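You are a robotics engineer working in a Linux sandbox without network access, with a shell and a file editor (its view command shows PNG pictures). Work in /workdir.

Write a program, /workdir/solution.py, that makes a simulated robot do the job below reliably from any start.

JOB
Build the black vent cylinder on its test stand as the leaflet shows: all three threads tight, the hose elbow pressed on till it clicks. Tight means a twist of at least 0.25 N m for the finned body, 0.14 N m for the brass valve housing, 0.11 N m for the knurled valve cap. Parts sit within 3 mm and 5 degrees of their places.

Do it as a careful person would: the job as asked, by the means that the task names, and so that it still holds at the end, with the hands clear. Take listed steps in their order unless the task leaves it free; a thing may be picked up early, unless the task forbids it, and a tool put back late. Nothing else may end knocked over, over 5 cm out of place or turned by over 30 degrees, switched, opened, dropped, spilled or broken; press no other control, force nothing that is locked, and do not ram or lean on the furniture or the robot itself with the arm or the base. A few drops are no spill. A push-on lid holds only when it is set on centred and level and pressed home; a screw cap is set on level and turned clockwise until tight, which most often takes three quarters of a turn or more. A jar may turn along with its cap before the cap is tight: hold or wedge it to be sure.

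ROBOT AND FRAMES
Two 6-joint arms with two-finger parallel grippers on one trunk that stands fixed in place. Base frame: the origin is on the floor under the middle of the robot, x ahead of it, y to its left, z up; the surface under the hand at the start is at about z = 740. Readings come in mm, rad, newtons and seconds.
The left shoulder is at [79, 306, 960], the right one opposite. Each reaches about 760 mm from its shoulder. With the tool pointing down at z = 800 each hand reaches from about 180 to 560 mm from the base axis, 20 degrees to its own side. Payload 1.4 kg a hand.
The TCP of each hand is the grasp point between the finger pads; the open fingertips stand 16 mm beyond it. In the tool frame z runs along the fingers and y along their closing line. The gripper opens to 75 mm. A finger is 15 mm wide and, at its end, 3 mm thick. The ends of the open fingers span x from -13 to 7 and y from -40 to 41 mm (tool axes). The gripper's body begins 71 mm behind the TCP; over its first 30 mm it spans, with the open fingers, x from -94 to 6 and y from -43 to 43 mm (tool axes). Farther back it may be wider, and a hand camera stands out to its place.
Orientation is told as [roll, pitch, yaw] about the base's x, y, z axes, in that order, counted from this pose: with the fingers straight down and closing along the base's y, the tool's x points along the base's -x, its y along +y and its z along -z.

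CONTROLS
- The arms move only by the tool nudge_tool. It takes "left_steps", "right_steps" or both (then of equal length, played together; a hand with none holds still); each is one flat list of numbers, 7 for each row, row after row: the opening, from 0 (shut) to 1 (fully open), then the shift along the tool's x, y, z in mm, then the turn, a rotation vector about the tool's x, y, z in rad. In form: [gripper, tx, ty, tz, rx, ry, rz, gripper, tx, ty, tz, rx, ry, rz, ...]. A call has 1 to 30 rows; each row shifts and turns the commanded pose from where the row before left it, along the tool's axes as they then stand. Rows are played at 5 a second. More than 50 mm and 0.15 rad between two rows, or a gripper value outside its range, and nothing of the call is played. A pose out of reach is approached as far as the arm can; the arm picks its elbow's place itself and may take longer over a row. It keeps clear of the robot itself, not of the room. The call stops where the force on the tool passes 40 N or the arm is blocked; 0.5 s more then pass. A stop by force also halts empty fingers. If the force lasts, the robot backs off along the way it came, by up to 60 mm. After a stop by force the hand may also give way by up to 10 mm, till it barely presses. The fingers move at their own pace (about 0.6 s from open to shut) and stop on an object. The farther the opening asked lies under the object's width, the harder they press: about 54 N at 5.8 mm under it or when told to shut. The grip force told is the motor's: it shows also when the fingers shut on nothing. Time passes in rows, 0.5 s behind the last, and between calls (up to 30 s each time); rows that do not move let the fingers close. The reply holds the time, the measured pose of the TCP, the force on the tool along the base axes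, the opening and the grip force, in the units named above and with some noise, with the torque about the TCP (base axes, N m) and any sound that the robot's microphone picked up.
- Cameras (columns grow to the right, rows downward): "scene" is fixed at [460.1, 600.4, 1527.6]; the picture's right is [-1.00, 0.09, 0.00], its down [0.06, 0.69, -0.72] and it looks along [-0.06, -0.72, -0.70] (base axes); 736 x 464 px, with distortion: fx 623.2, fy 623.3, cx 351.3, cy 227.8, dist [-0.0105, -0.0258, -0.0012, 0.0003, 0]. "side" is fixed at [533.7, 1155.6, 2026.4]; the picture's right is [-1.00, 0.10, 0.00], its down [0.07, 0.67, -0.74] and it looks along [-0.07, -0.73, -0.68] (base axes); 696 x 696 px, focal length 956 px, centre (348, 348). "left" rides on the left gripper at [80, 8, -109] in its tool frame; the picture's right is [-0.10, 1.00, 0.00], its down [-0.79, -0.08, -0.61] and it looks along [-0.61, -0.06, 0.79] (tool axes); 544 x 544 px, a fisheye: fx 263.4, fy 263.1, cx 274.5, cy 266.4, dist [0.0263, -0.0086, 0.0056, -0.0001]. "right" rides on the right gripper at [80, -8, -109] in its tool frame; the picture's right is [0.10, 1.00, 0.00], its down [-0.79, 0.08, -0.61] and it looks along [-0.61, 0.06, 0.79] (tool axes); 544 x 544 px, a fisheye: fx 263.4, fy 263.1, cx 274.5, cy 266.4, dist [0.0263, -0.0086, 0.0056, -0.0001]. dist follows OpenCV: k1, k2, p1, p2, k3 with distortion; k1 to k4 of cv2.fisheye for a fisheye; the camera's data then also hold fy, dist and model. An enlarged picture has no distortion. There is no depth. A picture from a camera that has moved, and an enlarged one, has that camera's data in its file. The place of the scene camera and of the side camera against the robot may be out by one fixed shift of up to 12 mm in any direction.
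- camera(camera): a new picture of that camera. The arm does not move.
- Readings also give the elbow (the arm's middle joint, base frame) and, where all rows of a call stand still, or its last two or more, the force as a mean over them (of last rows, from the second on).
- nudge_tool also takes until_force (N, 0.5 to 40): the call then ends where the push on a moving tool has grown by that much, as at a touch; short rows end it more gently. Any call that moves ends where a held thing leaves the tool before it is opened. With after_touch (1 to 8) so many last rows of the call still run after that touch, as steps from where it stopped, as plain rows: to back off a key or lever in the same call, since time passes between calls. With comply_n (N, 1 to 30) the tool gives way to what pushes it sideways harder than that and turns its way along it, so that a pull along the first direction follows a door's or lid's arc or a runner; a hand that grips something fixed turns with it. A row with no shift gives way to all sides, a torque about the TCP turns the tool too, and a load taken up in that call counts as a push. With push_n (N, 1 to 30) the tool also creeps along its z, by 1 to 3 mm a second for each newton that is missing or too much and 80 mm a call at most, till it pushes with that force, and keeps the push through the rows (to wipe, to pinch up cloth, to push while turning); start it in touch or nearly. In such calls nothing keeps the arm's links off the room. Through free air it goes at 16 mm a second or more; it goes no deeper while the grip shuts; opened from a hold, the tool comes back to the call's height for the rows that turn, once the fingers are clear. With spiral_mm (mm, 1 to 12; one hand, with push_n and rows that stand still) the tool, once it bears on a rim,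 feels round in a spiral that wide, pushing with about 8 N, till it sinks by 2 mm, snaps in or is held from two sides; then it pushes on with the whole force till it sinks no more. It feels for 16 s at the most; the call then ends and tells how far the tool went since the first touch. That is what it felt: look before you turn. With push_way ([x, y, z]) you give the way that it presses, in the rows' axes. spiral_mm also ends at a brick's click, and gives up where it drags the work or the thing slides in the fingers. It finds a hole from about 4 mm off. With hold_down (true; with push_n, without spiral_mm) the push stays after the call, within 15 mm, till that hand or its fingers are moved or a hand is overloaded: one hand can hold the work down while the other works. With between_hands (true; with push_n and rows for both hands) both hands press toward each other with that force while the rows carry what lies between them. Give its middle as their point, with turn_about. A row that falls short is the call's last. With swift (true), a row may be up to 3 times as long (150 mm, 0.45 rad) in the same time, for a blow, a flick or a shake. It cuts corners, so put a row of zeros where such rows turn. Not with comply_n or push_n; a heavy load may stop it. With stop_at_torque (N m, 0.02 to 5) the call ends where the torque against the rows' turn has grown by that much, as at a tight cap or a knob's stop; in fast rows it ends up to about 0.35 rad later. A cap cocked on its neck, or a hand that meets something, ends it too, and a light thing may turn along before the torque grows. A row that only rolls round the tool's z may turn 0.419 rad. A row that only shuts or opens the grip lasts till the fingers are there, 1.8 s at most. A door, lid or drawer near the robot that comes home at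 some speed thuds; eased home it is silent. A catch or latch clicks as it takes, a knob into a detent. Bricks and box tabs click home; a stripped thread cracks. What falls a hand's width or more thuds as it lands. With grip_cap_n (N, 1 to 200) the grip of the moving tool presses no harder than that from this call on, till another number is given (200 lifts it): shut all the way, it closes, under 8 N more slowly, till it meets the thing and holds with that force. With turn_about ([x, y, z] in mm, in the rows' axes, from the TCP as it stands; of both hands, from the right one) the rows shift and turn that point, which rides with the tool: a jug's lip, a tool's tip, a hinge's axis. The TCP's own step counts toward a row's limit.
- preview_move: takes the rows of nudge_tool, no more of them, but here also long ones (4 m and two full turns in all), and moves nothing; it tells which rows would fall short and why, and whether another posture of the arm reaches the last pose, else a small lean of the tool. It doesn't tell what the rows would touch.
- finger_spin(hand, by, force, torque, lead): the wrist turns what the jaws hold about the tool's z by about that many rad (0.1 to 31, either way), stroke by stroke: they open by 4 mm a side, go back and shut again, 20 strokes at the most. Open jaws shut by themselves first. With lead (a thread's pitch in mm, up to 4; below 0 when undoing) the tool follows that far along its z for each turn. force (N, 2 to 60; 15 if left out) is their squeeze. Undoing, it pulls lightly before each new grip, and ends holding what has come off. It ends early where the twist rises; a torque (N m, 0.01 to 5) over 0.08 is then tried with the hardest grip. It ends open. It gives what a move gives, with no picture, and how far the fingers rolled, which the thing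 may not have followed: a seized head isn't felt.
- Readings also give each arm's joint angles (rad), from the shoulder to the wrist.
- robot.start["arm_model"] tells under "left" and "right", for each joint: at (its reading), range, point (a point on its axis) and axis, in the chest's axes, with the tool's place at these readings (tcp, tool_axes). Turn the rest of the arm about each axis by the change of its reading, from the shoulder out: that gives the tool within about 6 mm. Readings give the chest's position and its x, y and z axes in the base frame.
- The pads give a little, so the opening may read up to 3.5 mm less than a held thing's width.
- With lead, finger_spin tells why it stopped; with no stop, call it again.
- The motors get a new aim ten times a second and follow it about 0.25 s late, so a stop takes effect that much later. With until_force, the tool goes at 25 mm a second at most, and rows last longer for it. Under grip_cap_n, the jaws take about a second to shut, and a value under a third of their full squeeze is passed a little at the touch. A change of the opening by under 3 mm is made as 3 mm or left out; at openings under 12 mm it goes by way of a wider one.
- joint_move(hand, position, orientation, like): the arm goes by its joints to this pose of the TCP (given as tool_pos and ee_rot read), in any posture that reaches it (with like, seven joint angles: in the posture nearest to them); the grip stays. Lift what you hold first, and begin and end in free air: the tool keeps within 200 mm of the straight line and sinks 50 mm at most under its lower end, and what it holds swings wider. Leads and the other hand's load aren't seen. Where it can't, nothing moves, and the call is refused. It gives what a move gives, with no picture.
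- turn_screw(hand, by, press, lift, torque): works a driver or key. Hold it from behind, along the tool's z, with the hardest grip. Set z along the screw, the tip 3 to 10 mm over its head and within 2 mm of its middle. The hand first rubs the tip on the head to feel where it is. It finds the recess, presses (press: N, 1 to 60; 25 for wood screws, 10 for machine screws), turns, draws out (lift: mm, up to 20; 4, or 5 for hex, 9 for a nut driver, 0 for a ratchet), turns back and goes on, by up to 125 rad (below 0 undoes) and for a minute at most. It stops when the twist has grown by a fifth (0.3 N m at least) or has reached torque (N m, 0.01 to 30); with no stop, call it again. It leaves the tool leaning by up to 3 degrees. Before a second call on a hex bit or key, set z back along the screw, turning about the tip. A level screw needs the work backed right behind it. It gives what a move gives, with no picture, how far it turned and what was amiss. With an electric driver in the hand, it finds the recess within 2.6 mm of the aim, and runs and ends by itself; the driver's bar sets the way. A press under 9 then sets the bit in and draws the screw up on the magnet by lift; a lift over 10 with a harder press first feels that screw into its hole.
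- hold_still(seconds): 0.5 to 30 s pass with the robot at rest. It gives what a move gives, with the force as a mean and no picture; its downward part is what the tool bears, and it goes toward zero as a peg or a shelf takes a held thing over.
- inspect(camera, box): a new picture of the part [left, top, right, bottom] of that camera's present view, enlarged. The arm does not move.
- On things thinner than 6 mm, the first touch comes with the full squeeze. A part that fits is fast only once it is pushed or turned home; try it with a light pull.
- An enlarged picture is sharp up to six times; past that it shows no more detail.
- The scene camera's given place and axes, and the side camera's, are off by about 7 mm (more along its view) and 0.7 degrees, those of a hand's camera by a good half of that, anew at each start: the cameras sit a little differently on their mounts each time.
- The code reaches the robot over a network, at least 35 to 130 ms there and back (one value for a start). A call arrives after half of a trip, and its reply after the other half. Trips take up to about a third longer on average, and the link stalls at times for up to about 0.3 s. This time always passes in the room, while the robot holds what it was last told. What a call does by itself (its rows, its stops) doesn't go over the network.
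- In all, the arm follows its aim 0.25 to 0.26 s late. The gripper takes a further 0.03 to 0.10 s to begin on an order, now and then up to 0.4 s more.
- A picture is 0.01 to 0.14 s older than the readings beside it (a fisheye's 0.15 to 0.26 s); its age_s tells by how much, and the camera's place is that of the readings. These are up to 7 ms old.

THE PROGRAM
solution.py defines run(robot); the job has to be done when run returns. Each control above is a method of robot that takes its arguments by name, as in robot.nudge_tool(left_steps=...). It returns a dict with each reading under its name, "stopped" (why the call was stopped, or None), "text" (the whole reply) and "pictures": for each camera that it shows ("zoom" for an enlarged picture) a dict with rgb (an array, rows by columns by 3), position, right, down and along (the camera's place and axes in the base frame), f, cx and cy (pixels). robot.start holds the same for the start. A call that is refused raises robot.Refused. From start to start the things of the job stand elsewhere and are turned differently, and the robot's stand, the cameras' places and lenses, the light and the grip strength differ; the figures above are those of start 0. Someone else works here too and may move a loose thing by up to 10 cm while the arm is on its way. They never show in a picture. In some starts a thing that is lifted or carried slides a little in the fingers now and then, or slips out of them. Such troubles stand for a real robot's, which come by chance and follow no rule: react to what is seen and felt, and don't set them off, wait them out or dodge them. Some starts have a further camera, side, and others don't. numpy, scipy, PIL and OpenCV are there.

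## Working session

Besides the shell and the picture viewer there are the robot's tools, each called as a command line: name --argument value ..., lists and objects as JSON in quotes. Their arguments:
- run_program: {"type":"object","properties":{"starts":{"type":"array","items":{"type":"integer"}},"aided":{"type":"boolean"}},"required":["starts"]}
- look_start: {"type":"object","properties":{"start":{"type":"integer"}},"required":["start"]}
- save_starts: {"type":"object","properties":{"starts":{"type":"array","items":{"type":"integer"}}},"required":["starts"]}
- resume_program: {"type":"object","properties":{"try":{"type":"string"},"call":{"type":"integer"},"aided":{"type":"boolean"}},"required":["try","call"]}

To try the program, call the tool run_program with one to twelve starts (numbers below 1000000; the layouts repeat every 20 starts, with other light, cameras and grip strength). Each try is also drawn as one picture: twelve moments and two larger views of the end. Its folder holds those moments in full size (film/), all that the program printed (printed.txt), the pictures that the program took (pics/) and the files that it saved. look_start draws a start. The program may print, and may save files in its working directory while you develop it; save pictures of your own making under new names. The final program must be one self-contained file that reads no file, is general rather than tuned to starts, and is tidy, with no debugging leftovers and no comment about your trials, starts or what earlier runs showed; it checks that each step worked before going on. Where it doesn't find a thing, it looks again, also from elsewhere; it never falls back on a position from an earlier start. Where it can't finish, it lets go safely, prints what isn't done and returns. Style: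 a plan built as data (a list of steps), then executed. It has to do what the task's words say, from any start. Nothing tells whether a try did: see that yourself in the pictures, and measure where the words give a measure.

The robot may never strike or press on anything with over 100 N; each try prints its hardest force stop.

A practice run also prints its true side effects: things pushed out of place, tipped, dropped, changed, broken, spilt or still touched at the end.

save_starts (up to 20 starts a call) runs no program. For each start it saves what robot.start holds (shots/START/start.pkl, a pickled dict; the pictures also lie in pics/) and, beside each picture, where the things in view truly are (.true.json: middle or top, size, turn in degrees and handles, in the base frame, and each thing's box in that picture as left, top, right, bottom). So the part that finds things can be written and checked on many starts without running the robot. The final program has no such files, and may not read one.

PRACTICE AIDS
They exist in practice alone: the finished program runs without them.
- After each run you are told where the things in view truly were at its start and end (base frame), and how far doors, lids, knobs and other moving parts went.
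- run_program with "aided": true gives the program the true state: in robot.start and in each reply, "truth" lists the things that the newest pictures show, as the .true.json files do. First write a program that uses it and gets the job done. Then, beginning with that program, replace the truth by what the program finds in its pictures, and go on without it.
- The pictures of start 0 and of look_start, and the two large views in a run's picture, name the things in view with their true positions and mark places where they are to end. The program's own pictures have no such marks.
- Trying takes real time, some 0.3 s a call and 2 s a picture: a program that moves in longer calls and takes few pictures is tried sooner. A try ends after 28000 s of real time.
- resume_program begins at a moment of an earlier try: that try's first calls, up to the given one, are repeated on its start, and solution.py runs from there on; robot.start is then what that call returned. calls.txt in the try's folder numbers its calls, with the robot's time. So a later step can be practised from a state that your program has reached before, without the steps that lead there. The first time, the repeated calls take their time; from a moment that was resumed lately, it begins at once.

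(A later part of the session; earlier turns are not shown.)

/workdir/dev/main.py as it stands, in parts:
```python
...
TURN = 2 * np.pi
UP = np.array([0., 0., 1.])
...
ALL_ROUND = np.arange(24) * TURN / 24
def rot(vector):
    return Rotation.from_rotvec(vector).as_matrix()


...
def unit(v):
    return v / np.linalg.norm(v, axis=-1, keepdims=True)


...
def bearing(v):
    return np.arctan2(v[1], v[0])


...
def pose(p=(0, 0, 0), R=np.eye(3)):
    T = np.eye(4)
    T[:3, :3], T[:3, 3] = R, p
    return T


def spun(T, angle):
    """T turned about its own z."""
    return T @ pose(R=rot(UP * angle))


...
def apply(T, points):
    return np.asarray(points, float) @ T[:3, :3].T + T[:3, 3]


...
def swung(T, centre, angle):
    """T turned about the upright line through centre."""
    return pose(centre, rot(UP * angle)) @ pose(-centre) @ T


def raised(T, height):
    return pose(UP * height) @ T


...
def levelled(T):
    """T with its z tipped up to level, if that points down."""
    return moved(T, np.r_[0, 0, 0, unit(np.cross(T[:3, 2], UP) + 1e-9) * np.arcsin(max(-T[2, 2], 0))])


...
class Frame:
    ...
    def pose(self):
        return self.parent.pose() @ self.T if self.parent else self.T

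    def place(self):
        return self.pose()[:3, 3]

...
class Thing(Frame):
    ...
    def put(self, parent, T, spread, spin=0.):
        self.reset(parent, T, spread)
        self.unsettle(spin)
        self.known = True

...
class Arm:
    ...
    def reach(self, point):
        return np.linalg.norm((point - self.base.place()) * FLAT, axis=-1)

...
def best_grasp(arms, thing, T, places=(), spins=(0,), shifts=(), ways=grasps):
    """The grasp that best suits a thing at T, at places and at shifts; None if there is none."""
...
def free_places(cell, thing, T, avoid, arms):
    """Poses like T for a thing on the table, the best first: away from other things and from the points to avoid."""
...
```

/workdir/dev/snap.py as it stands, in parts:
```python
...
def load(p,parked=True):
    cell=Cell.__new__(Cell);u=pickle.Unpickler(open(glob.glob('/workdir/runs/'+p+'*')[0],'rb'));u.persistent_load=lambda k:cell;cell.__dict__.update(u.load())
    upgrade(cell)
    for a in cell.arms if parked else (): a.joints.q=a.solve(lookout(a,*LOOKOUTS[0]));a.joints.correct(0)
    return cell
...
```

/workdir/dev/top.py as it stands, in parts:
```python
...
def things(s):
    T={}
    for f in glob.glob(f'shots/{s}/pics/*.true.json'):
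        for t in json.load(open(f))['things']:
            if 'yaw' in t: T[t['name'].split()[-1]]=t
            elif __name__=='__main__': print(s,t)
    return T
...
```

```bash
cd /workdir; cat src/p9*.py
```

```text
# ----------------------------------------------------------------------------------------------------- building

def take_watch(arm, point):
    """Brings the idle hand's camera near a point."""
    gap, yaw = arm.clearance(arm.cell.blocks(), WIDEST), arm.facing(point)
    for back, up, aside in itertools.product((130, 170, 220), (50, 100, 150), (0, .35)):
        T = hand_pose(point - back * heading(yaw - arm.side * aside) + up * UP, yaw, .75)
        if gap(arm.solve(T)) > 30 and arm.route(arm.solve(T), 22):
            arm.grip(WIDEST)
            return arm.travel(T)


def check_stack(cell, part):
    """Looks at a part of the stack or, if that does not show, at the others."""
    if not cell.look(part) and not any(cell.look(thing) for thing in cell.stack[::-1]):
        raise Trouble("the stand is no longer where it was")


class Mating:
    """A held part on its way down the axis of the part that guides it."""

    def __init__(self, arm, guide, spin):
        self.arm, self.part, self.guide, self.spin = arm, arm.held, guide, spin

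    def aim(self, height):
        return spun(self.guide.axis.pose(), self.spin) @ pose(UP * height) @ inv(self.part.T)

    def offset(self):
        return apply(inv(self.guide.pose()), self.part.place())

    def watch(self):
        check_stack(self.arm.cell, self.guide)
        follow_load(self.arm)

    def line_up(self, height):
        for _ in range(4):
            self.arm.settle(self.aim(height), .8)
            self.watch()
            if np.linalg.norm(twist_to(self.arm.goal, self.aim(height)) * (1, 1, .5, 30, 30, 0)) < .7:
                return

    def press(self, depth, force):
        """Goes down by depth from where the part is, keeping it on the axis."""
        height = self.offset()[2]
        self.arm.trim(self.aim(height), .5)
        self.arm.glide(self.aim(height - depth), pace=3, force=-UP * force)
        return height - self.offset()[2]

    def wiggle(self, force):
        T = self.arm.goal
        path = [pose(2.5 * np.sin(a / 4) * heading(a)) @ T for a in np.linspace(0, 2 * TURN, 16)]
        self.arm.go([self.arm.solve(T) for T in path], -UP * force)

    def sink(self, entry, release, firmest):
        """Lets the part down, feeling its way. Tells whether it got as deep as release."""
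        force, wiggles = 0., 0
        while self.offset()[2] > release:
            height = self.offset()[2]
            if self.press(np.clip(min(entry - height, height - release), 2.5, 8), force) > .8:
                force = max(force - 1, 0)
            elif force < firmest:
                force += firmest / 3
            elif wiggles == 2:
                return False
            else:
                self.wiggle(force)
                self.watch()
                wiggles += 1
            if self.offset()[2] <= release:
                self.arm.cell.stir()
                self.watch()
        return True

    def turn(self, angle):
        spins, height, path = self.spin - np.linspace(0, angle, 10), self.offset()[2], []
        for self.spin in spins:
            path.append(self.arm.solve(self.aim(height)))
        self.arm.follow(path, -UP * (3 + self.part.kind.weight), stop_at_torque=.3)


def seated(cell, part, lowest, highest):
    """Looks whether a part sits on the axis of its guide, between two heights."""
    cell.stir()
    cell.look(part.parent.thing)
    for doubt in (1, 5):
        part.loosen(doubt * np.array([.2, .2, 1.2, .01, .01, 0]))
        seen = cell.look(part)
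        if seen != 0:
            x, y, z = part.T[:3, 3]
            return np.hypot(x, y) < 2.5 and lowest < z < highest and part.T[2, 2] > np.cos(.08)
    part.known = False
    return False


def in_place(cell, part, guide, rest):
    """Whether a part sits on its guide already, because it fell there or was left there."""
    T = inv(guide.axis.pose()) @ part.pose()
    if np.linalg.norm(T[:3, 3] - UP * rest) > 9 or not upright(T):
        return False
    part.put(guide.axis, T, (.5, .5, 1, .02, .02, 0), spin=.2)
    return seated(cell, part, rest - 8, rest + 2)


def mount(cell, part, guide, stops, release, rest, firmest=3., turn=0.):
    """Lets a part down the axis of a guide. Heights are those of its foot over the guide's foot.

    It is lined up over each of the stops and let go at release, from where it comes to rest.
    """
    part, guide = cell.things[part], cell.things[guide]
    if part in cell.stack:
        cell.stack.remove(part)
    take_stock(cell)
    if in_place(cell, part, guide, rest):
        return cell.stack.append(part)
    locate(cell, part.name)
    top, spins = stops[0] + HOVER, [bearing(barb_way(cell))] if part.kind.period == TURN else ALL_ROUND
    places = [guide.axis.pose() @ spun(pose(UP * z), -a) for z, a in ((top, 0), (release, 0), (release, turn))]
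    arm = fetch(cell, part, places, spins)
    effort, spin = best_spin(arm, part, inv(part.T), places, spins)
    if np.isinf(effort):
        _, spin = best_spin(arm, part, inv(part.T), places, spin + np.linspace(-.3, .3, 7))
    mating, part.seat = Mating(arm, guide, spin), (guide, rest)
    arm.travel(mating.aim(top))
    arm.retreat, cell.heard = arm.goal, ""
    take_watch(arm.other, apply(guide.pose(), UP * stops[0]))
    mating.watch()
    for _ in range(3):
        for height in (stops[0] + 7, *stops):
            mating.line_up(height + 3)
        if mating.sink(stops[-1], release, firmest):
            break
    else:
        raise Trouble(f"the {part.name} does not go onto the {guide.name}")
    if turn:
        mating.turn(turn)
    let_go(arm, guide.axis, spun(pose(UP * rest), mating.spin), (.3, .3, 1, .01, .01, 0))
    if not seated(cell, part, rest - 8, rest + 2):
        raise Trouble(f"the {part.name} does not sit in its place")
    cell.stack.append(part)


def press_home(cell, part):
    """Trues up the barb and presses harder and harder till the click. The nearer arm is the stiffer for that."""
    part = cell.things[part]
    park(cell)
    way = bearing(barb_way(cell))
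    trued = spun(part.axis.pose(), way)
    for places, arms in itertools.product(([trued], []), ([cell.nearest_arm(part)], cell.arms)):
        grasp = best_grasp(arms, part, part.pose(), places)
        if grasp:
            break
    else:
        raise Trouble(f"no hand can get at the {part.name}")
    close_on(part, grasp)
    part.unsettle(.1)
    cell.look(part, [grasp.arm.camera, *cell.cameras])
    arm, turn = grasp.arm, wrap(way - bearing(part.pose()[:3, 0])) * len(places)
    grip, part.T = swung(arm.goal, part.place(), turn), spun(part.T, turn)
    arm.glide(grip)
    for force in (5, 10, 14, 17, 20, 22, 24, 26, 28, 31, 34):
        if "snap" in cell.heard or arm.follow([arm.solve(grip)], -UP * force):
            break
    arm.follow(3 * [arm.solve(grip)])
    arm.withdraw()
    if "snap" not in cell.heard:
        raise Trouble(f"the {part.name} did not click")


BRACE_HEIGHTS = {"sleeve": 39, "body": 24}


def brace_pose(part, yaw, back=0.):
    """The hand lying nearly level round a part of the stack, or drawn back from there."""
    middle = apply(part.pose(), UP * BRACE_HEIGHTS[part.name])
    return hand_pose(middle - (2 + back) * heading(yaw) + .8 * back * UP, yaw, 1.21)


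def stroke_pose(part, hold, yaw, lean):
    return grasp_pose(apply(part.pose(), UP * hold.low), yaw, lean)


def plan_strokes(cell, part, hold, braced):
    """The arm that turns, its lean, the yaws between which it can swing, and the yaw of the hand that holds."""
    options, blocks = [], cell.blocks(*cell.stack)
    for turner in cell.arms:
        holder = turner.other
        gap = holder.clearance(blocks, WIDEST, dip=15)
        effort, yaw = min((holder.effort(gap, *(brace_pose(braced, yaw, back) for back in (0, 30, 60))), yaw)
                          for yaw in holder.facing(part.place()) + np.linspace(-.9, .9, 13))
        if np.isinf(effort):
            continue
        gap = turner.clearance(blocks, hold.opening, beside=holder.solve(brace_pose(braced, yaw)))
        yaws = turner.facing(part.place()) + np.linspace(-1.6, 1.6, 17)
        for lean in np.arange(.1, .75, .07):
            poses = [stroke_pose(part, hold, a, lean) for a in yaws]
            free = [turner.effort(gap, raised(T, -4), raised(T, 3)) < 3 for T in poses]
            for is_free, run in itertools.groupby(zip(free, yaws), key=lambda entry: entry[0]):
                span = [a for _, a in run]
                middle = raised(stroke_pose(part, hold, np.mean(span), lean), 45)
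                if is_free and len(span) > 3 and turner.effort(gap, middle) < 3:
                    options.append((effort + 2 * abs(lean - .2) - np.ptp(span), turner, lean, span[0], span[-1], yaw))
    if not options:
        raise Trouble(f"the two hands cannot get at the {part.name}")
    return min(options, key=lambda option: option[0])[1:]


class Wrench:
    """A hand that turns a part of the stack stroke by stroke and feels the twist."""

    def __init__(self, arm, part, hold, lean, last, first):
        self.arm, self.part, self.hold, self.lean, self.last, self.first = arm, part, hold, lean, last, first
        self.yaw, self.twists, self.stops = (first + last) / 2, [.06], 0

    def aim(self, yaw, height=0.):
        return raised(stroke_pose(self.part, self.hold, yaw, self.lean), height)

    def twist(self):
        """The twist last felt, beyond that of the free run."""
        return self.twists[-1] - np.percentile(self.twists, 40)

    def arrive(self):
        arm = self.arm
        arm.grip(self.hold.opening)
        arm.travel(self.aim(self.yaw, 45))
        arm.retreat = arm.goal
        arm.cell.stir()
        check_stack(arm.cell, self.part)
        arm.settle(self.aim(self.yaw, 30), 2.5)
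        arm.glide(self.aim(self.yaw, 1))

    def swing(self, yaw, pace, height=0., force=0., **options):
        yaws = np.linspace(self.yaw, yaw, int(abs(yaw - self.yaw) / pace) + 2)[1:]
        if self.arm.follow([self.arm.solve(self.aim(a, height)) for a in yaws], -UP * force, **options):
            self.stops += 1
        self.yaw = yaw + wrap(bearing(self.arm.goal[:3, 1]) - TURN / 4 - yaw)
        if self.arm.fell_short:
            self.shorten()

    def shorten(self):
        """Gives up the end of the stroke at which the arm has fallen short."""
        self.arm.grip(self.hold.opening)
        if self.first - self.yaw < self.yaw - self.last:
            self.first = min(self.first, self.yaw) - .2
        else:
            self.last = max(self.last, self.yaw) + .2
        if self.first - self.last < .5:
            raise Trouble("the hand has no room to swing")

    def regrip(self):
        arm, hold = self.arm, self.hold
        arm.grip(hold.opening)
        while True:
            leads = (self.first + .15 - hold.yaws - bearing(self.part.pose()[:3, 0])) % TURN - .15
            self.swing(max(self.first - leads.min().clip(0), self.last + .2), .14, 1)
            if not arm.fell_short:
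                break
        arm.cell.stir()
        self.part.unsettle(.2)
        arm.cell.look(self.part, [arm.camera])
        arm.settle(self.aim(self.yaw), 1.5)
        arm.grip(0)

    def turn(self, angle, pitch):
        """Turns the part clockwise by up to that angle, with a new grip if need be. Tells how far it went."""
        if self.arm.opening or self.yaw < self.last + .05:
            self.regrip()
            angle = min(angle, .2)
        if not self.hold.fits(self.arm.width):
            raise Trouble(f"the fingers have no hold on the {self.part.name}")
        start = self.yaw
        self.swing(max(start - angle, self.last), .12, force=2., stop_at_torque=.6)
        self.part.T = raised(spun(self.part.T, self.yaw - start), pitch * (self.yaw - start) / TURN)
        self.twists.append(self.arm.moment[2])
        return start - self.yaw

    def leave(self):
        self.swing(self.yaw + self.twist() / 10, .1)
        self.arm.grip(self.hold.opening)
        self.swing((self.first + self.last) / 2, .14, 2)
        self.arm.withdraw()


def brace(arm, part, yaw):
    arm.grip(WIDEST)
    arm.travel(brace_pose(part, yaw, 60))
    arm.retreat = arm.goal
    check_stack(arm.cell, part)
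    for back in (45, 10, 0):
        arm.settle(brace_pose(part, yaw, back), 1.5)
    arm.grip(0)
    if not part.kind.hold.fits(arm.width):
        raise Trouble(f"the fingers missed the {part.name}")


def screw(cell, part, hold, braced, pitch, home, torque):
    """One hand holds the braced part while the other turns a part down to home, till it meets the torque."""
    part, braced = cell.things[part], cell.things[braced]
    take_stock(cell)
    turner, lean, last, first, side = plan_strokes(cell, part, hold, braced)
    brace(turner.other, braced, side)
    wrench = Wrench(turner, part, hold, lean, last, first)
    wrench.arrive()
    to_go, strained = (part.T[2, 3] - home) / pitch * TURN, 0
    while wrench.twist() < torque and strained < .9 and wrench.stops < 2:
        if to_go < -2.5 * TURN:
            raise Trouble(f"the {part.name} does not come tight")
        snug = wrench.stops > 0 or wrench.twist() > .35 * torque
        turned = wrench.turn(.07 if snug else max(to_go - .7 * TURN, .3), pitch * (to_go > 0))
        to_go, strained = to_go - turned, (strained + turned) * snug
    wrench.leave()
    turner.other.withdraw()
    if not seated(cell, part, home - 1.5, home + 1.2):
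        raise Trouble(f"the {part.name} is not screwed home")


# --------------------------------------------------------------------------------------------------------- plan

RETRIES = 6
BOSS = Hold(111.5, 34, FULL)
HEXAGON = Hold(13, 25.7, FULL, ALL_ROUND[::4])
KNURL = Hold(9, 26, FULL)

PLAN = [
    ("find the parts", [(survey, {})]),
    ("bring the stand within reach of both hands and slide the sleeve over its pipe", [
        (site_stand, {}),
        (mount, dict(part="sleeve", guide="stand", stops=[60], release=22.5, rest=20, firmest=4.5))]),
    ("lay the washer over the stud", [
        (mount, dict(part="washer", guide="sleeve", stops=[72], release=69, rest=58))]),
    ("screw on the finned body", [
        (mount, dict(part="body", guide="sleeve", stops=[72], release=69, rest=68, firmest=6., turn=1.)),
        (screw, dict(part="body", hold=BOSS, braced="sleeve", pitch=2, home=62.3, torque=.5))]),
    ("screw in the brass housing", [
        (mount, dict(part="housing", guide="body", stops=[123], release=118, rest=117, turn=1.)),
        (screw, dict(part="housing", hold=HEXAGON, braced="body", pitch=1.25, home=113.5, torque=.35))]),
    ("drop in the poppet, head down", [
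        (mount, dict(part="poppet", guide="housing", stops=[38], release=30, rest=24, firmest=1.5))]),
    ("set the spring over the poppet", [
        (mount, dict(part="spring", guide="poppet", stops=[26], release=12, rest=5, firmest=1.5))]),
    ("screw on the knurled cap", [
        (mount, dict(part="cap", guide="housing", stops=[52, 38], release=36.4, rest=35.5, turn=1.)),
        (screw, dict(part="cap", hold=KNURL, braced="body", pitch=1.25, home=32, torque=.28))]),
    ("press on the hose elbow till it clicks", [
        (mount, dict(part="elbow", guide="cap", stops=[34], release=28.5, rest=27.5)),
        (press_home, dict(part="elbow"))]),
    ("clear the hands", [(park, {})]),
]


def recover(cell):
    """Frees both hands after a step has gone wrong."""
    cell.call("hold_still", seconds=1.5)
    for arm in sorted(cell.arms, key=lambda arm: -arm.goal[2, 3]):
        if arm.held and not arm.held.hold.fits(arm.width):
            arm.held.known, arm.held = False, None
        arm.withdraw()
    park(cell)
    for arm in cell.arms:
        if arm.held:
            put_back(arm)


def attempt(cell, title, moves):
    """Tells whether the moves went through."""
    cell.patience = PATIENCE
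    try:
        for skill, arguments in moves:
            skill(cell, **arguments)
        return True
    except (Trouble, np.linalg.LinAlgError) as trouble:
        print(f"{title}: {trouble}")
        return False


def run(robot):
    cv2.setNumThreads(1)
    cell, recovery = Cell(robot), [(recover, {})]
    for number, (title, moves) in enumerate(PLAN):
        if not any(attempt(cell, title, lead + moves) for lead in [[], *RETRIES * [recovery]]):
            attempt(cell, "let go", recovery)
            print("Not done: " + "; ".join(title for title, _ in PLAN[number:]))
            return
    print("The vent cylinder is built.")
```

```bash
cd /workdir; cat dev/snap.py; cat dev/lg.sh; cat tmp/stub_045.py; ls -d */ ; d=$(ls -d */045_start401 2>/dev/null); echo $d; ls $d | grep -v png | head -30
```

```text
import sys,os;sys.path.insert(0,'/workdir/dev')
os.environ['OMP_NUM_THREADS']=os.environ['OPENBLAS_NUM_THREADS']='1'
from main import *
import pickle,glob,time
np.set_printoptions(precision=2,suppress=True,linewidth=170)
def load(p,parked=True):
    cell=Cell.__new__(Cell);u=pickle.Unpickler(open(glob.glob('/workdir/runs/'+p+'*')[0],'rb'));u.persistent_load=lambda k:cell;cell.__dict__.update(u.load())
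    upgrade(cell)
    for a in cell.arms if parked else (): a.joints.q=a.solve(lookout(a,*LOOKOUTS[0]));a.joints.correct(0)
    return cell
def upgrade(cell):
    for a in cell.arms: a.__dict__.setdefault('failed_grasps',[])
    for t in cell.things.values():
        t.kind=KINDS[t.name]
        if not hasattr(t,'axis'): t.axis=Axis(t)
    for t in cell.stack:
        if isinstance(t.parent,Thing):
            D=inv(t.parent.axis.pose())@t.parent.pose();t.T=D@t.T;t.parent=t.parent.axis;K=np.kron(np.eye(2),D[:3,:3]);P=cell.kalman.P
            P[t.states]=K@P[t.states];P[:,t.states]=P[:,t.states]@K.T
# usage: lg.sh run from to [exclude-regex]
awk -v a=$2 -v b=$3 '$1>=a && $1<=b' /workdir/runs/$1/log.txt | grep -vE "${4:- see .* ok |settle|grip |OFF}" | sed -E 's/ +/ /g; s/np.float64//g; s/\[ /[/g; s/; the commanded.*//; s/([0-9]\.[0-9]{2})[0-9]+/\1/g' | cut -c1-170
import sys;sys.path.insert(0,'/workdir/dev')
from debug import *
def run(robot):
    s=int(os.getcwd().split('start')[-1]);S['cap']=1750
    big=dict(sleeve='moving',washer='moving',body='moving')
    drops={318:None,319:None,72:None,47:None,313:None,105:dict(housing='travel',poppet='travel',spring='travel',cap='travel',elbow='top'),
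           402:dict(housing='moving',cap='moving'),404:dict(poppet='moving',spring='moving',elbow='moving')}.get(s,big)
    if drops: chaos(drops)
    play(robot,last={318:4,319:1,72:1,47:4,313:6}.get(s,3 if drops is big else 99))
dev/
pics/
runs/
shots/
src/
start0/
tmp/
runs/045_start401
calls.txt
film
log.txt
pics
printed.txt
s0005_washer_scene_ok.jpg
s0006_washer_side_ok.jpg
s0007_washer_left_ok.jpg
s0008_washer_right_ok.jpg
s0009_board_scene_ok.jpg
s0010_board_side_ok.jpg
s0011_board_left_ok.jpg
s0012_board_right_ok.jpg
s0013_stand_scene_ok.jpg
s0014_stand_side_ok.jpg
s0015_stand_left_ok.jpg
s0016_stand_right_ok.jpg
s0017_body_scene_ok.jpg
s0018_body_side_ok.jpg
s0019_body_left_ok.jpg
s0020_body_right_ok.jpg
s0021_sleeve_scene_ok.jpg
s0022_sleeve_side_ok.jpg
s0023_sleeve_left_ok.jpg
s0024_sleeve_right_ok.jpg
s0025_leaflet_scene_ok.jpg
s0026_leaflet_side_ok.jpg
s0027_leaflet_left_ok.jpg
s0028_leaflet_right_ok.jpg
s0029_washer_scene_ok.jpg
```

```bash
cd /workdir; ls runs/045_start401 | grep -vE "jpg|png"; cat runs/045_start401/printed.txt | tail -20; cat > tmp/a401.py <<'EOF'
import sys;sys.path.insert(0,'/workdir/dev')
from snap import *
cell=load('045_start401/step03')
for t in cell.things.values(): print(t.name,t.known,t.place(),t.pose()[:3,2])
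b=cell.things['body'];T=b.pose()
print([ (a.name,a.reach(b.place()),a.reach(apply(T,UP*123))) for a in cell.arms])
t=time.time();print(best_grasp(cell.arms,b,T),time.time()-t)
t=time.time();print(best_grasp(cell.arms,b,T,ways=snatches),time.time()-t)
EOF
python tmp/a401.py
```

```text
calls.txt
film
log.txt
pics
printed.txt
solution.py
step00_0.pkl
step01_152.pkl
step02_462.pkl
step03_642.pkl
bring the stand within reach of both hands and slide the sleeve over its pipe: dev drop
lay the washer over the stud: dev drop
screw on the finned body: dev drop
screw on the finned body: no hand can move the body
screw on the finned body: no hand can move the body
screw on the finned body: no hand can move the body
screw on the finned body: no hand can move the body
screw on the finned body: no hand can move the body
screw on the finned body: no hand can move the body
Not done: screw on the finned body
cpu 115
washer True [ 498.69 -128.34  817.07] [0. 0. 1.]
board True [ 377.27 -247.54  740.  ] [0. 0. 1.]
stand True [ 498.82 -128.09  740.  ] [0. 0. 1.]
body True [ 638.18 -155.87  740.  ] [0. 0. 1.]
sleeve True [ 498.54 -128.31  758.87] [ 0. -0.  1.]
cap True [ 331.35 -131.06  740.  ] [0. 0. 1.]
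housing True [446.21  57.91 751.73] [-0.87  0.5   0.  ]
elbow True [ 413.19 -377.25  740.  ] [0. 0. 1.]
poppet True [ 434.23 -324.96  740.  ] [0. 0. 1.]
spring True [ 363.54 -113.29  743.77] [-0.74 -0.67  0.05]
leaflet True [ 765.8  -325.72  740.  ] [0. 0. 1.]
[('left', np.float64(731.9464452627849), np.float64(731.9464452627849)), ('right', np.float64(594.7900989587544), np.float64(594.7900989587544))]
Grasp(arm=<main.Arm object at 0x7f1ab8dcd810>, hold=<main.Hold object at 0x7f1ab8dcc7d0>, T=array([[-0.76,  0.  ,  0.64, -5.92],
       [ 0.  ,  1.  ,  0.  ,  0.  ],
       [-0.64,  0.  , -0.76, 98.1 ],
       [ 0.  ,  0.  ,  0.  ,  1.  ]])) 0.1736304759979248
Grasp(arm=<main.Arm object at 0x7f1ab8dcd810>, hold=<main.Snatch object at 0x7f1ab8d099d0>, T=array([[ -0.76,   0.01,   0.64, -26.72],
       [  0.  ,   1.  ,  -0.  ,   0.07],
       [ -0.64,   0.  ,  -0.76,  89.92],
       [  0.  ,   0.  ,   0.  ,   1.  ]])) 0.48738789558410645
```

```bash
cd /workdir; grep -n "body" runs/045_start401/log.txt | tail -12 | cut -c1-250; tail -5 runs/045_start401/log.txt | cut -c1-300
```

```text
643: 727   434 TROUBLE in set_aside no hand can move the body
644: 727   434 TROUBLE in mount no hand can move the body
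646: 728   438 >> mount body cpu 111
648: 730   438     see body    right ok q=0.63 sh=1.00 d2=0 w2=0 [-0.1 -0.  -0.1  0.4  0.2  0.6] err [-5.4 -0.1 -0.6]
655: 736   438 >> set_aside body
656: 736   438 TROUBLE in set_aside no hand can move the body
657: 736   438 TROUBLE in mount no hand can move the body
659: 737   442 >> mount body cpu 113
661: 739   442     see body    right ok q=0.63 sh=1.00 d2=0 w2=0 [ 0.1  0.3 -0.3  0.1  0.1  0.2] err [-5.4  0.  -0.6]
667: 744   442 >> set_aside body
668: 744   442 TROUBLE in set_aside no hand can move the body
669: 744   442 TROUBLE in mount no hand can move the body
 744   442     see spring  right ok q=0.49 sh=0.68 d2=1 w2=1 [-0.1 -0.2 -0.2 -0.3 -0.9 -0.3] err [-5.5 -0.5 -1.3]
 744   442 >> set_aside body
 744   442 TROUBLE in set_aside no hand can move the body
 744   442 TROUBLE in mount no hand can move the body
 744   442 >> recover 
```

```bash
cd /workdir; sed -n 545,610p runs/045_start401/log.txt | cut -c1-200; grep -n "truth\|TRUE" dev/debug.py | head
```

```text
 639   369     see washer  scene ok q=0.83 sh=0.59 d2=0 w2=0 [-0.1 -0.1 -0.3  0.2  0.  -0. ] err [-4.4 -0.5 -1. ]
 640   369     see washer  side  ok q=0.79 sh=0.63 d2=0 w2=0 [ 0.1  0.  -0.3 -0.  -0.   0. ] err [-4.4 -0.5 -1. ]
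 641   369     see washer  left  ok q=0.82 sh=0.48 d2=0 w2=0 [ 0.2 -0.1  0.2 -0.   0.   0.1] err [-4.3 -0.4 -1. ]
 642   369     see washer  right ok q=0.81 sh=0.49 d2=0 w2=0 [-0.1  0.2  0.2 -0.2 -0.   0. ] err [-4.3 -0.3 -0.9]
 642   369   < seated washer [ 0.1  0.1 58.2] [-0.   0.1]
 642   369 >> mount body cpu 93
 646   379     see stand   right ok q=0.88 sh=0.50 d2=3 w2=1 [-0.   1.8 -0.8  0.  -0.   0.1] err [-4.1 -0.  -0. ]
 647   379     see body    right ok q=0.65 sh=1.00 d2=2 w2=1 [-0.4 -1.1  0.2  0.1  0.3 -0.1] err [-5.2 -0.2 -0. ]
 648   379     see cap     right ok q=0.68 sh=1.00 d2=0 w2=0 [-0.7  0.  -0.3  0.2 -0.1 -0.2] err [-4.8 -0.4  0. ]
 649   379     see housing left  ok q=0.83 sh=1.00 d2=2 w2=2 [ 2.6  1.1 -0.9  0.4  0.2  0.2] err [-5.2  0.9 -0.2]
 650   379     see elbow   right ok q=0.74 sh=1.00 d2=0 w2=0 [-0.3 -0.6  0.6 -0.2  0.  -0. ] err [-5.  -0.3  0. ]
 651   379     see poppet  right ok q=0.74 sh=1.00 d2=0 w2=0 [-0.2  0.3 -0.7 -0.   0.   0.1] err [-5.  -0.1  0. ]
 652   379     see spring  right NO q=0.43 sh=0.68 d2=1 w2=0 [-0.3 -0.  -0.  -0.2 -0.8 -0.2] err [-5.  -0.  -1.2]
 653   379     see spring  scene ok q=0.50 sh=1.00 d2=0 w2=1 [-0.1 -0.   0.2 -0.3 -0.6 -0.5] err [-4.9 -0.1 -1.2]
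 653   379 >> close_on ('right', 'body', 'lean 0.70 r 594 w 58')
 657   388     see body    right ok q=0.64 sh=1.00 d2=3 w2=2 [ 0.9  0.3  1.6 -0.1  1.3 -0.4] err [-4.2  0.4 -0. ]
 660   391     settle right 3 [ 0.4  0.3  1.  -0.  -0.1  0.1]
 662   392     see body    right ok q=0.63 sh=1.00 d2=1 w2=0 [ 1.   0.  -0.1  0.3 -0.   0.1] err [-4.2  0.6 -0. ]
 663   394     settle right 1 [-0.4  1.1 -0.8 -0.   0.   0.1]
 665   395     see body    right ok q=0.64 sh=1.00 d2=1 w2=0 [-0.3  0.3 -0.4  0.2 -0.   0. ] err [-4.3  0.5 -0. ]
 667   397     settle right 2 [-0.1  0.1  0.1 -0.  -0.1 -0.1]
 668   399     grip right 57.4
 669   400    OFF right [-19.3  -9.1 -41.2  -1.9   6.5  -0.6] q [ 0.2  0.9  1.1  0.5 -0.   0.1] sag [ 8  6 -5  0 -4 -1] F [-2.3 -0.6 -4.8]
 671   401     see body    scene ok q=0.67 sh=0.61 d2=2 w2=1 [ 0.4  1.8  2.5  0.   0.  -0.2] err [-3.7  1.8  1. ]
 672   401     see body    side  ok q=0.69 sh=0.81 d2=1 w2=1 [-0.2  0.4  2.7  0.  -0.5 -0.3] err [-3.7  1.8  0.9]
 673   401     see body    left  ok q=0.74 sh=0.51 d2=3 w2=1 [-0.6 -2.2 -1.2  0.3  0.3 -0.1] err [-4.   1.6  0.3]
 674   401     see body    right ok q=0.54 sh=1.00 d2=4 w2=1 [-0.2  0.9  0.4  0.8  0.3 -0. ] err [-3.6  2.3  1. ]
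 674   401   < pick [58.9  0.  78.6] lean 40.4 roll 0.2 w 57.4 meant [58.7  0.  78.8]
 674   401 DROP body moving
 675   404    OFF right [-18.  -10.3 -43.3  -2.    6.9  -0.7] q [ 0.2  0.9  1.1  0.5 -0.   0.1] sag [ 8  6 -5  0 -4 -1] F [ 0.4  0.2 -5.7]
 677   406     grip right 0.0
 678   406    lies ([567.0, -240.0, 769.0], [728.0, 810.0])
 678   406 TROUBLE in mount dev drop
 678   406 >> recover 
 680   412 >> mount body cpu 97
 682   414     see stand   right ok q=0.90 sh=0.50 d2=2 w2=1 [-0.9  1.3 -1.2 -0.  -0.1  0. ] err [-3.9  0.1 -0. ]
 683   414     see cap     right ok q=0.66 sh=1.00 d2=0 w2=0 [-0.5 -0.2 -0.5  0.1 -0.  -0.1] err [-5.  -0.7  0. ]
 684   414     see housing left  ok q=0.83 sh=1.00 d2=1 w2=1 [ 1.1  0.8 -1.5  0.4  0.1  0.1] err [-4.5  0.6  0. ]
 685   414     see elbow   right ok q=0.74 sh=1.00 d2=0 w2=0 [-0.2 -0.3  0.  -0.1 -0.  -0.1] err [-5.  -0.4  0. ]
 686   414     see poppet  right ok q=0.74 sh=1.00 d2=0 w2=0 [-0.2  0.3 -0.9  0.   0.   0.1] err [-5.  -0.3  0. ]
 687   414     see spring  right NO q=0.44 sh=0.68 d2=1 w2=0 [-0.5 -0.5 -0.3  0.1 -0.7 -0.3] err [-4.8 -0.2 -1.2]
 688   414     see spring  scene ok q=0.52 sh=1.00 d2=0 w2=0 [ 0.1 -0.   0.2 -0.4 -0.6 -0.2] err [-4.8 -0.2 -1.2]
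 690   414     see body    scene ok q=0.67 sh=1.00 d2=19 w2=7 [-13.   -6.  -38.4   0.    1.1   0.7] err [-334.9  526.6   20.5]
 691   414     see body    side  NO q=0.14 sh=1.00 d2=3 w2=1 [-1.1  0.9 -0.1 -3.9 -0.3 -0.9] err [-334.9  526.6   20.5]
 692   414     see body    left  NO q=0.10 sh=0.38 d2=0 w2=0 [-0.1 -0.7 -0.1  0.1 -0.   0.1] err [-334.9  526.6   20.5]
 692   414   < suppose body scene [155.  311.1 768.8] [ 0.9 -0.5  0. ] 0.00
 693   414     see body    scene ok q=0.47 sh=1.00 d2=18 w2=6 [  7.1 -12.6  13.1  -0.1   1.1   0.6] err [-219.5  540.     1.7]
 694   414     see body    side  NO q=0.20 sh=1.00 d2=1 w2=1 [ 1.1 -0.9 -0.3 -0.6  0.6  0.2] err [-219.5  540.     1.7]
 695   414     see body    left  NO q=0.08 sh=1.00 d2=4 w2=1 [-1.7  0.9  0.3 -0.9 -0.3  2.1] err [-219.5  540.     1.7]
 695   414   < suppose body scene [399.2 296.6 768.8] [-0.9  0.5  0. ] 0.00
 696   414     see body    scene ok q=0.65 sh=0.93 d2=0 w2=0 [ 1.4 -1.8  4.5  0.  -0.4 -0.3] err [-325.1  306.7   -0.7]
 697   414     see body    side  NO q=0.12 sh=1.00 d2=3 w2=1 [ 0.9  0.2 -3.4 -3.7  0.1  0.5] err [-325.1  306.7   -0.7]
 697   414   < suppose body scene [287.9  54.  768.8] [-0.9  0.5  0. ] 0.00
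 698   414     see body    scene ok q=0.79 sh=0.97 d2=1 w2=0 [ 0.8  3.5 -5.3 -0.6 -2.5 -2.4] err [-4.4  0.9  0.1]
 699   414     see body    side  ok q=0.74 sh=1.00 d2=0 w2=0 [-0.7  0.2  2.7  0.4 -0.5  0.5] err [-4.4 -0.  -0.5]
 700   414     see body    left  ok q=0.60 sh=1.00 d2=0 w2=0 [ 1.1  0.9 -0.2  0.1 -0.1 -0.1] err [-4.2  0.9  0.3]
 701   414     see body    right ok q=0.63 sh=1.00 d2=2 w2=1 [-1.1 -1.  -0.5  0.5  0.1  0.7] err [-4.5  0.2 -0.2]
 701   414   < suppose body scene [ 604.8 -197.2  768.8] [-0.9 -0.5  0. ] 1.19
 701   414 FIND body True [ 604.8 -191.9  768.7] [-0.8 -0.6  0. ] err [-4.5  0.2 -0.2] cpu 6.6
 701   414 >> set_aside body
 701   414 TROUBLE in set_aside no hand can move the body
 701   414 TROUBLE in mount no hand can move the body
 701   414 >> recover 
 702   425 >> mount body cpu 105
 703   425     see stand   right ok q=0.90 sh=0.50 d2=1 w2=1 [-0.7  0.7 -1.2  0.1 -0.1  0. ] err [-4.   0.3 -0. ]
 704   425     see body    right ok q=0.63 sh=1.00 d2=1 w2=0 [-0.6 -0.7 -0.7 -0.2 -0.2 -0.3] err [-5.2 -0.1 -0.4]
8:LOG=open('log.txt','w',buffering=1);S=dict(n=0,t=0,truth={},last=None)
18:    S['now']={t['name'].split()[-1]:t for t in r.get('truth',[]) if 'yaw' in t};S['truth'].update(S['now'])
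36:        S.setdefault('rec',[]).append(dict(n=S['n'],thing=thing.name,cam=camera.name,q={a.name:a.joints.q for a in self.arms},M=moved(M,s.twist),I=s.information,quality=s.quality,truth=t,ok=ok,T=thing.pose(),mount=S.setdefault('m'+camera.name,M0c)))
47:    t0=time.process_time();old(self,thing,*a,**k);ok=thing.known;t=S['truth'].get(thing.name)
77:traced('regrip',Wrench,lambda *a:None,lambda r,w:(tilt(w.part.pose()),[(n[:2],S['truth'][n]['yaw'],S['truth'][n]['foot_top_z'][0]) for n in (w.part.name,w.part.parent.thing.name)]))
127:traced('barb_way',show=lambda *a:None,after=lambda r,c:('%.0f'%np.degrees(bearing(r)),S['truth'].get('stand',{}).get('yaw')))
```

```bash
cd /workdir; cat > tmp/a401.py <<'EOF'
import sys;sys.path.insert(0,'/workdir/dev')
from snap import *
import main
cell=load('045_start401/step03')
b=cell.things['body']
ax=unit(np.array([567-4.5-604.8,-240+191.9,0]))
T=pose((604.8,-191.9,768.7),rot(UP*bearing(ax))@rot([0,TURN/4,0]))
b.put(None,T,(1,1,1,.01,.01,.01),spin=.1)
print([ (a.name,a.reach(b.place()),a.reach(apply(T,UP*123))) for a in cell.arms])
t=time.time();g=best_grasp(cell.arms,b,T);print(g and (g.arm.name,(T@g.T)),time.time()-t)
t=time.time();g2=best_grasp(cell.arms,b,T,ways=snatches);print(g2 and (g2.arm.name,T@g2.T),time.time()-t)
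guide=cell.things['sleeve']
places=[guide.axis.pose() @ spun(pose(UP * z), -a) for z, a in ((97, 0), (69, 0), (69, 1.))]
for P in free_places(cell,b,levelled(T),[cell.stand.place()],cell.arms):
    for turn in ALL_ROUND[::4]:
        Q=swung(P,apply(P,UP*61.5),turn)
        s=best_grasp(cell.arms,b,Q,places,ALL_ROUND)
        m=best_grasp(cell.arms,b,T,[Q,raised(Q,45)],[0])
        m2=best_grasp(cell.arms,b,T,[Q,raised(Q,45)],[0],ways=snatches) if s else None
        print(apply(Q,UP*61.5),Q[:3,2],'suits',bool(s),'move',bool(m),bool(m2))
for P in free_places(cell,b,np.eye(4),[cell.stand.place()],cell.arms[1:]):
        s=best_grasp(cell.arms,b,P,places,ALL_ROUND)
        m=best_grasp(cell.arms,b,T,[P,raised(P,45)],ALL_ROUND)
        print(P[:3,3],'upright suits',bool(s),'move',bool(m))
EOF
python tmp/a401.py
```

```text
[('left', np.float64(729.9010093135121), np.float64(742.3472245322051)), ('right', np.float64(554.3833334869116), np.float64(462.968453889273))]
('right', array([[  -0.65,   -0.75,    0.13,  544.33],
       [  -0.74,    0.66,    0.15, -260.66],
       [  -0.2 ,    0.  ,   -0.98,  776.34],
       [   0.  ,    0.  ,    0.  ,    1.  ]])) 0.13539528846740723
('right', array([[  -0.88,    0.  ,    0.48,  567.6 ],
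       [  -0.  ,    1.  ,    0.  , -274.73],
       [  -0.48,    0.  ,   -0.88,  775.62],
       [   0.  ,    0.  ,    0.  ,    1.  ]])) 0.7239718437194824
[ 500. -440.  740.] upright suits True move True
[ 500. -320.  740.] upright suits True move True
[ 480. -380.  740.] upright suits True move True
[360. -40. 740.] upright suits True move True
[400.  20. 740.] upright suits True move True
[ 560. -300.  740.] upright suits True move True
```

```bash
cd /workdir; grep -n -A16 "close_on.*spring" runs/045_start313/log.txt | cut -c1-150 | head -60; grep -n -B2 -A12 "def loosen" src/p4*.py
```

```text
44-        self.kalman.P[:, self.states] *= keep
45-
46:    def loosen(self, spread, twist=np.zeros(6)):
47-        """Allows for unseen shifts and turns of about that spread, and for one of about that twist either way."""
48-        self.kalman.P[self.states, self.states] += np.diag(np.square(spread)) + np.outer(twist, twist)
49-
50-    def relax(self, keep):
51-        """For play and flex, which keep only a share of their state through a move."""
52-        self.T = between(np.eye(4), self.T, keep)
53-        self.forget(keep)
54-        self.loosen(self.spread * np.sqrt(1 - keep ** 2))
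55-
56-    def correct(self, error):
57-        self.T = moved(self.T, error)
58-grep: runs/045_start313/log.txt: No such file or directory
```

```bash
cd /workdir; ls -d runs/045_* runs/*start313*; cat runs/044_start313/printed.txt; grep -h -A14 "close_on.*spring" runs/045_start*/log.txt | grep -E "close_on|NO q" | cut -c1-150 | head -20
```

```text
runs/044_start313
runs/045_start105
runs/045_start318
runs/045_start319
runs/045_start401
runs/045_start402
runs/045_start404
runs/045_start407
runs/045_start408
runs/045_start410
runs/045_start411
runs/045_start47
runs/045_start72
set the spring over the poppet: the spring is no longer where it was
set the spring over the poppet: the spring is no longer where it was
The vent cylinder is built.
1014   931 >> close_on ('left', 'spring', 'lean 0.95 r 672 w 10')
1021   944     see spring  left  NO q=0.45 sh=1.00 d2=0 w2=0 [ 0.2 -0.2  0.5  0.  -0.   0.1] err [-3.1 -1.   0. ]
1022   944     see spring  left  NO q=0.44 sh=1.00 d2=0 w2=0 [ 0.3 -0.2  0.3  0.  -0.   0.2] err [-3.1 -1.   0. ]
1026   947     see spring  left  NO q=0.42 sh=1.00 d2=0 w2=0 [ 0.   0.  -0.7 -0.4  0.  -0.1] err [-2.5 -0.6  0. ]
1028   947     see spring  left  NO q=0.42 sh=1.00 d2=0 w2=0 [ 0.1 -0.  -0.4 -0.3  0.  -0. ] err [-2.7 -0.3  0. ]
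1307  1047 >> close_on ('right', 'spring', 'lean 1.41 r 503 w 10')
1323  1128     see spring  side  NO q=0.16 sh=0.24 d2=1 w2=0 [ 2.6 -0.5  0.   0.2  0.8 -0.9] err [-1.7 -0.1  0.9]
1027   944 >> close_on ('right', 'spring', 'lean 0.65 r 551 w 10')
1053   977     see spring  side  NO q=0.00 sh=0.00 d2=0 w2=0 [0. 0. 0. 0. 0. 0.] err [-3.7  3.  -0.6]
1301  1225 >> close_on ('right', 'spring', 'lean 0.60 r 441 w 10')
1309  1239     see spring  right NO q=0.43 sh=1.00 d2=3 w2=2 [ 1.6 -0.6  1.2 -0.1  0.3  0.6] err [-4.4 -1.6  0. ]
1313  1239     see spring  right NO q=0.41 sh=1.00 d2=3 w2=1 [ 1.  -0.7  0.2  0.1  0.1  0.1] err [-3.4 -0.6  0. ]
1367  1263 >> close_on ('right', 'spring', 'lean 0.86 r 421 w 10')
```

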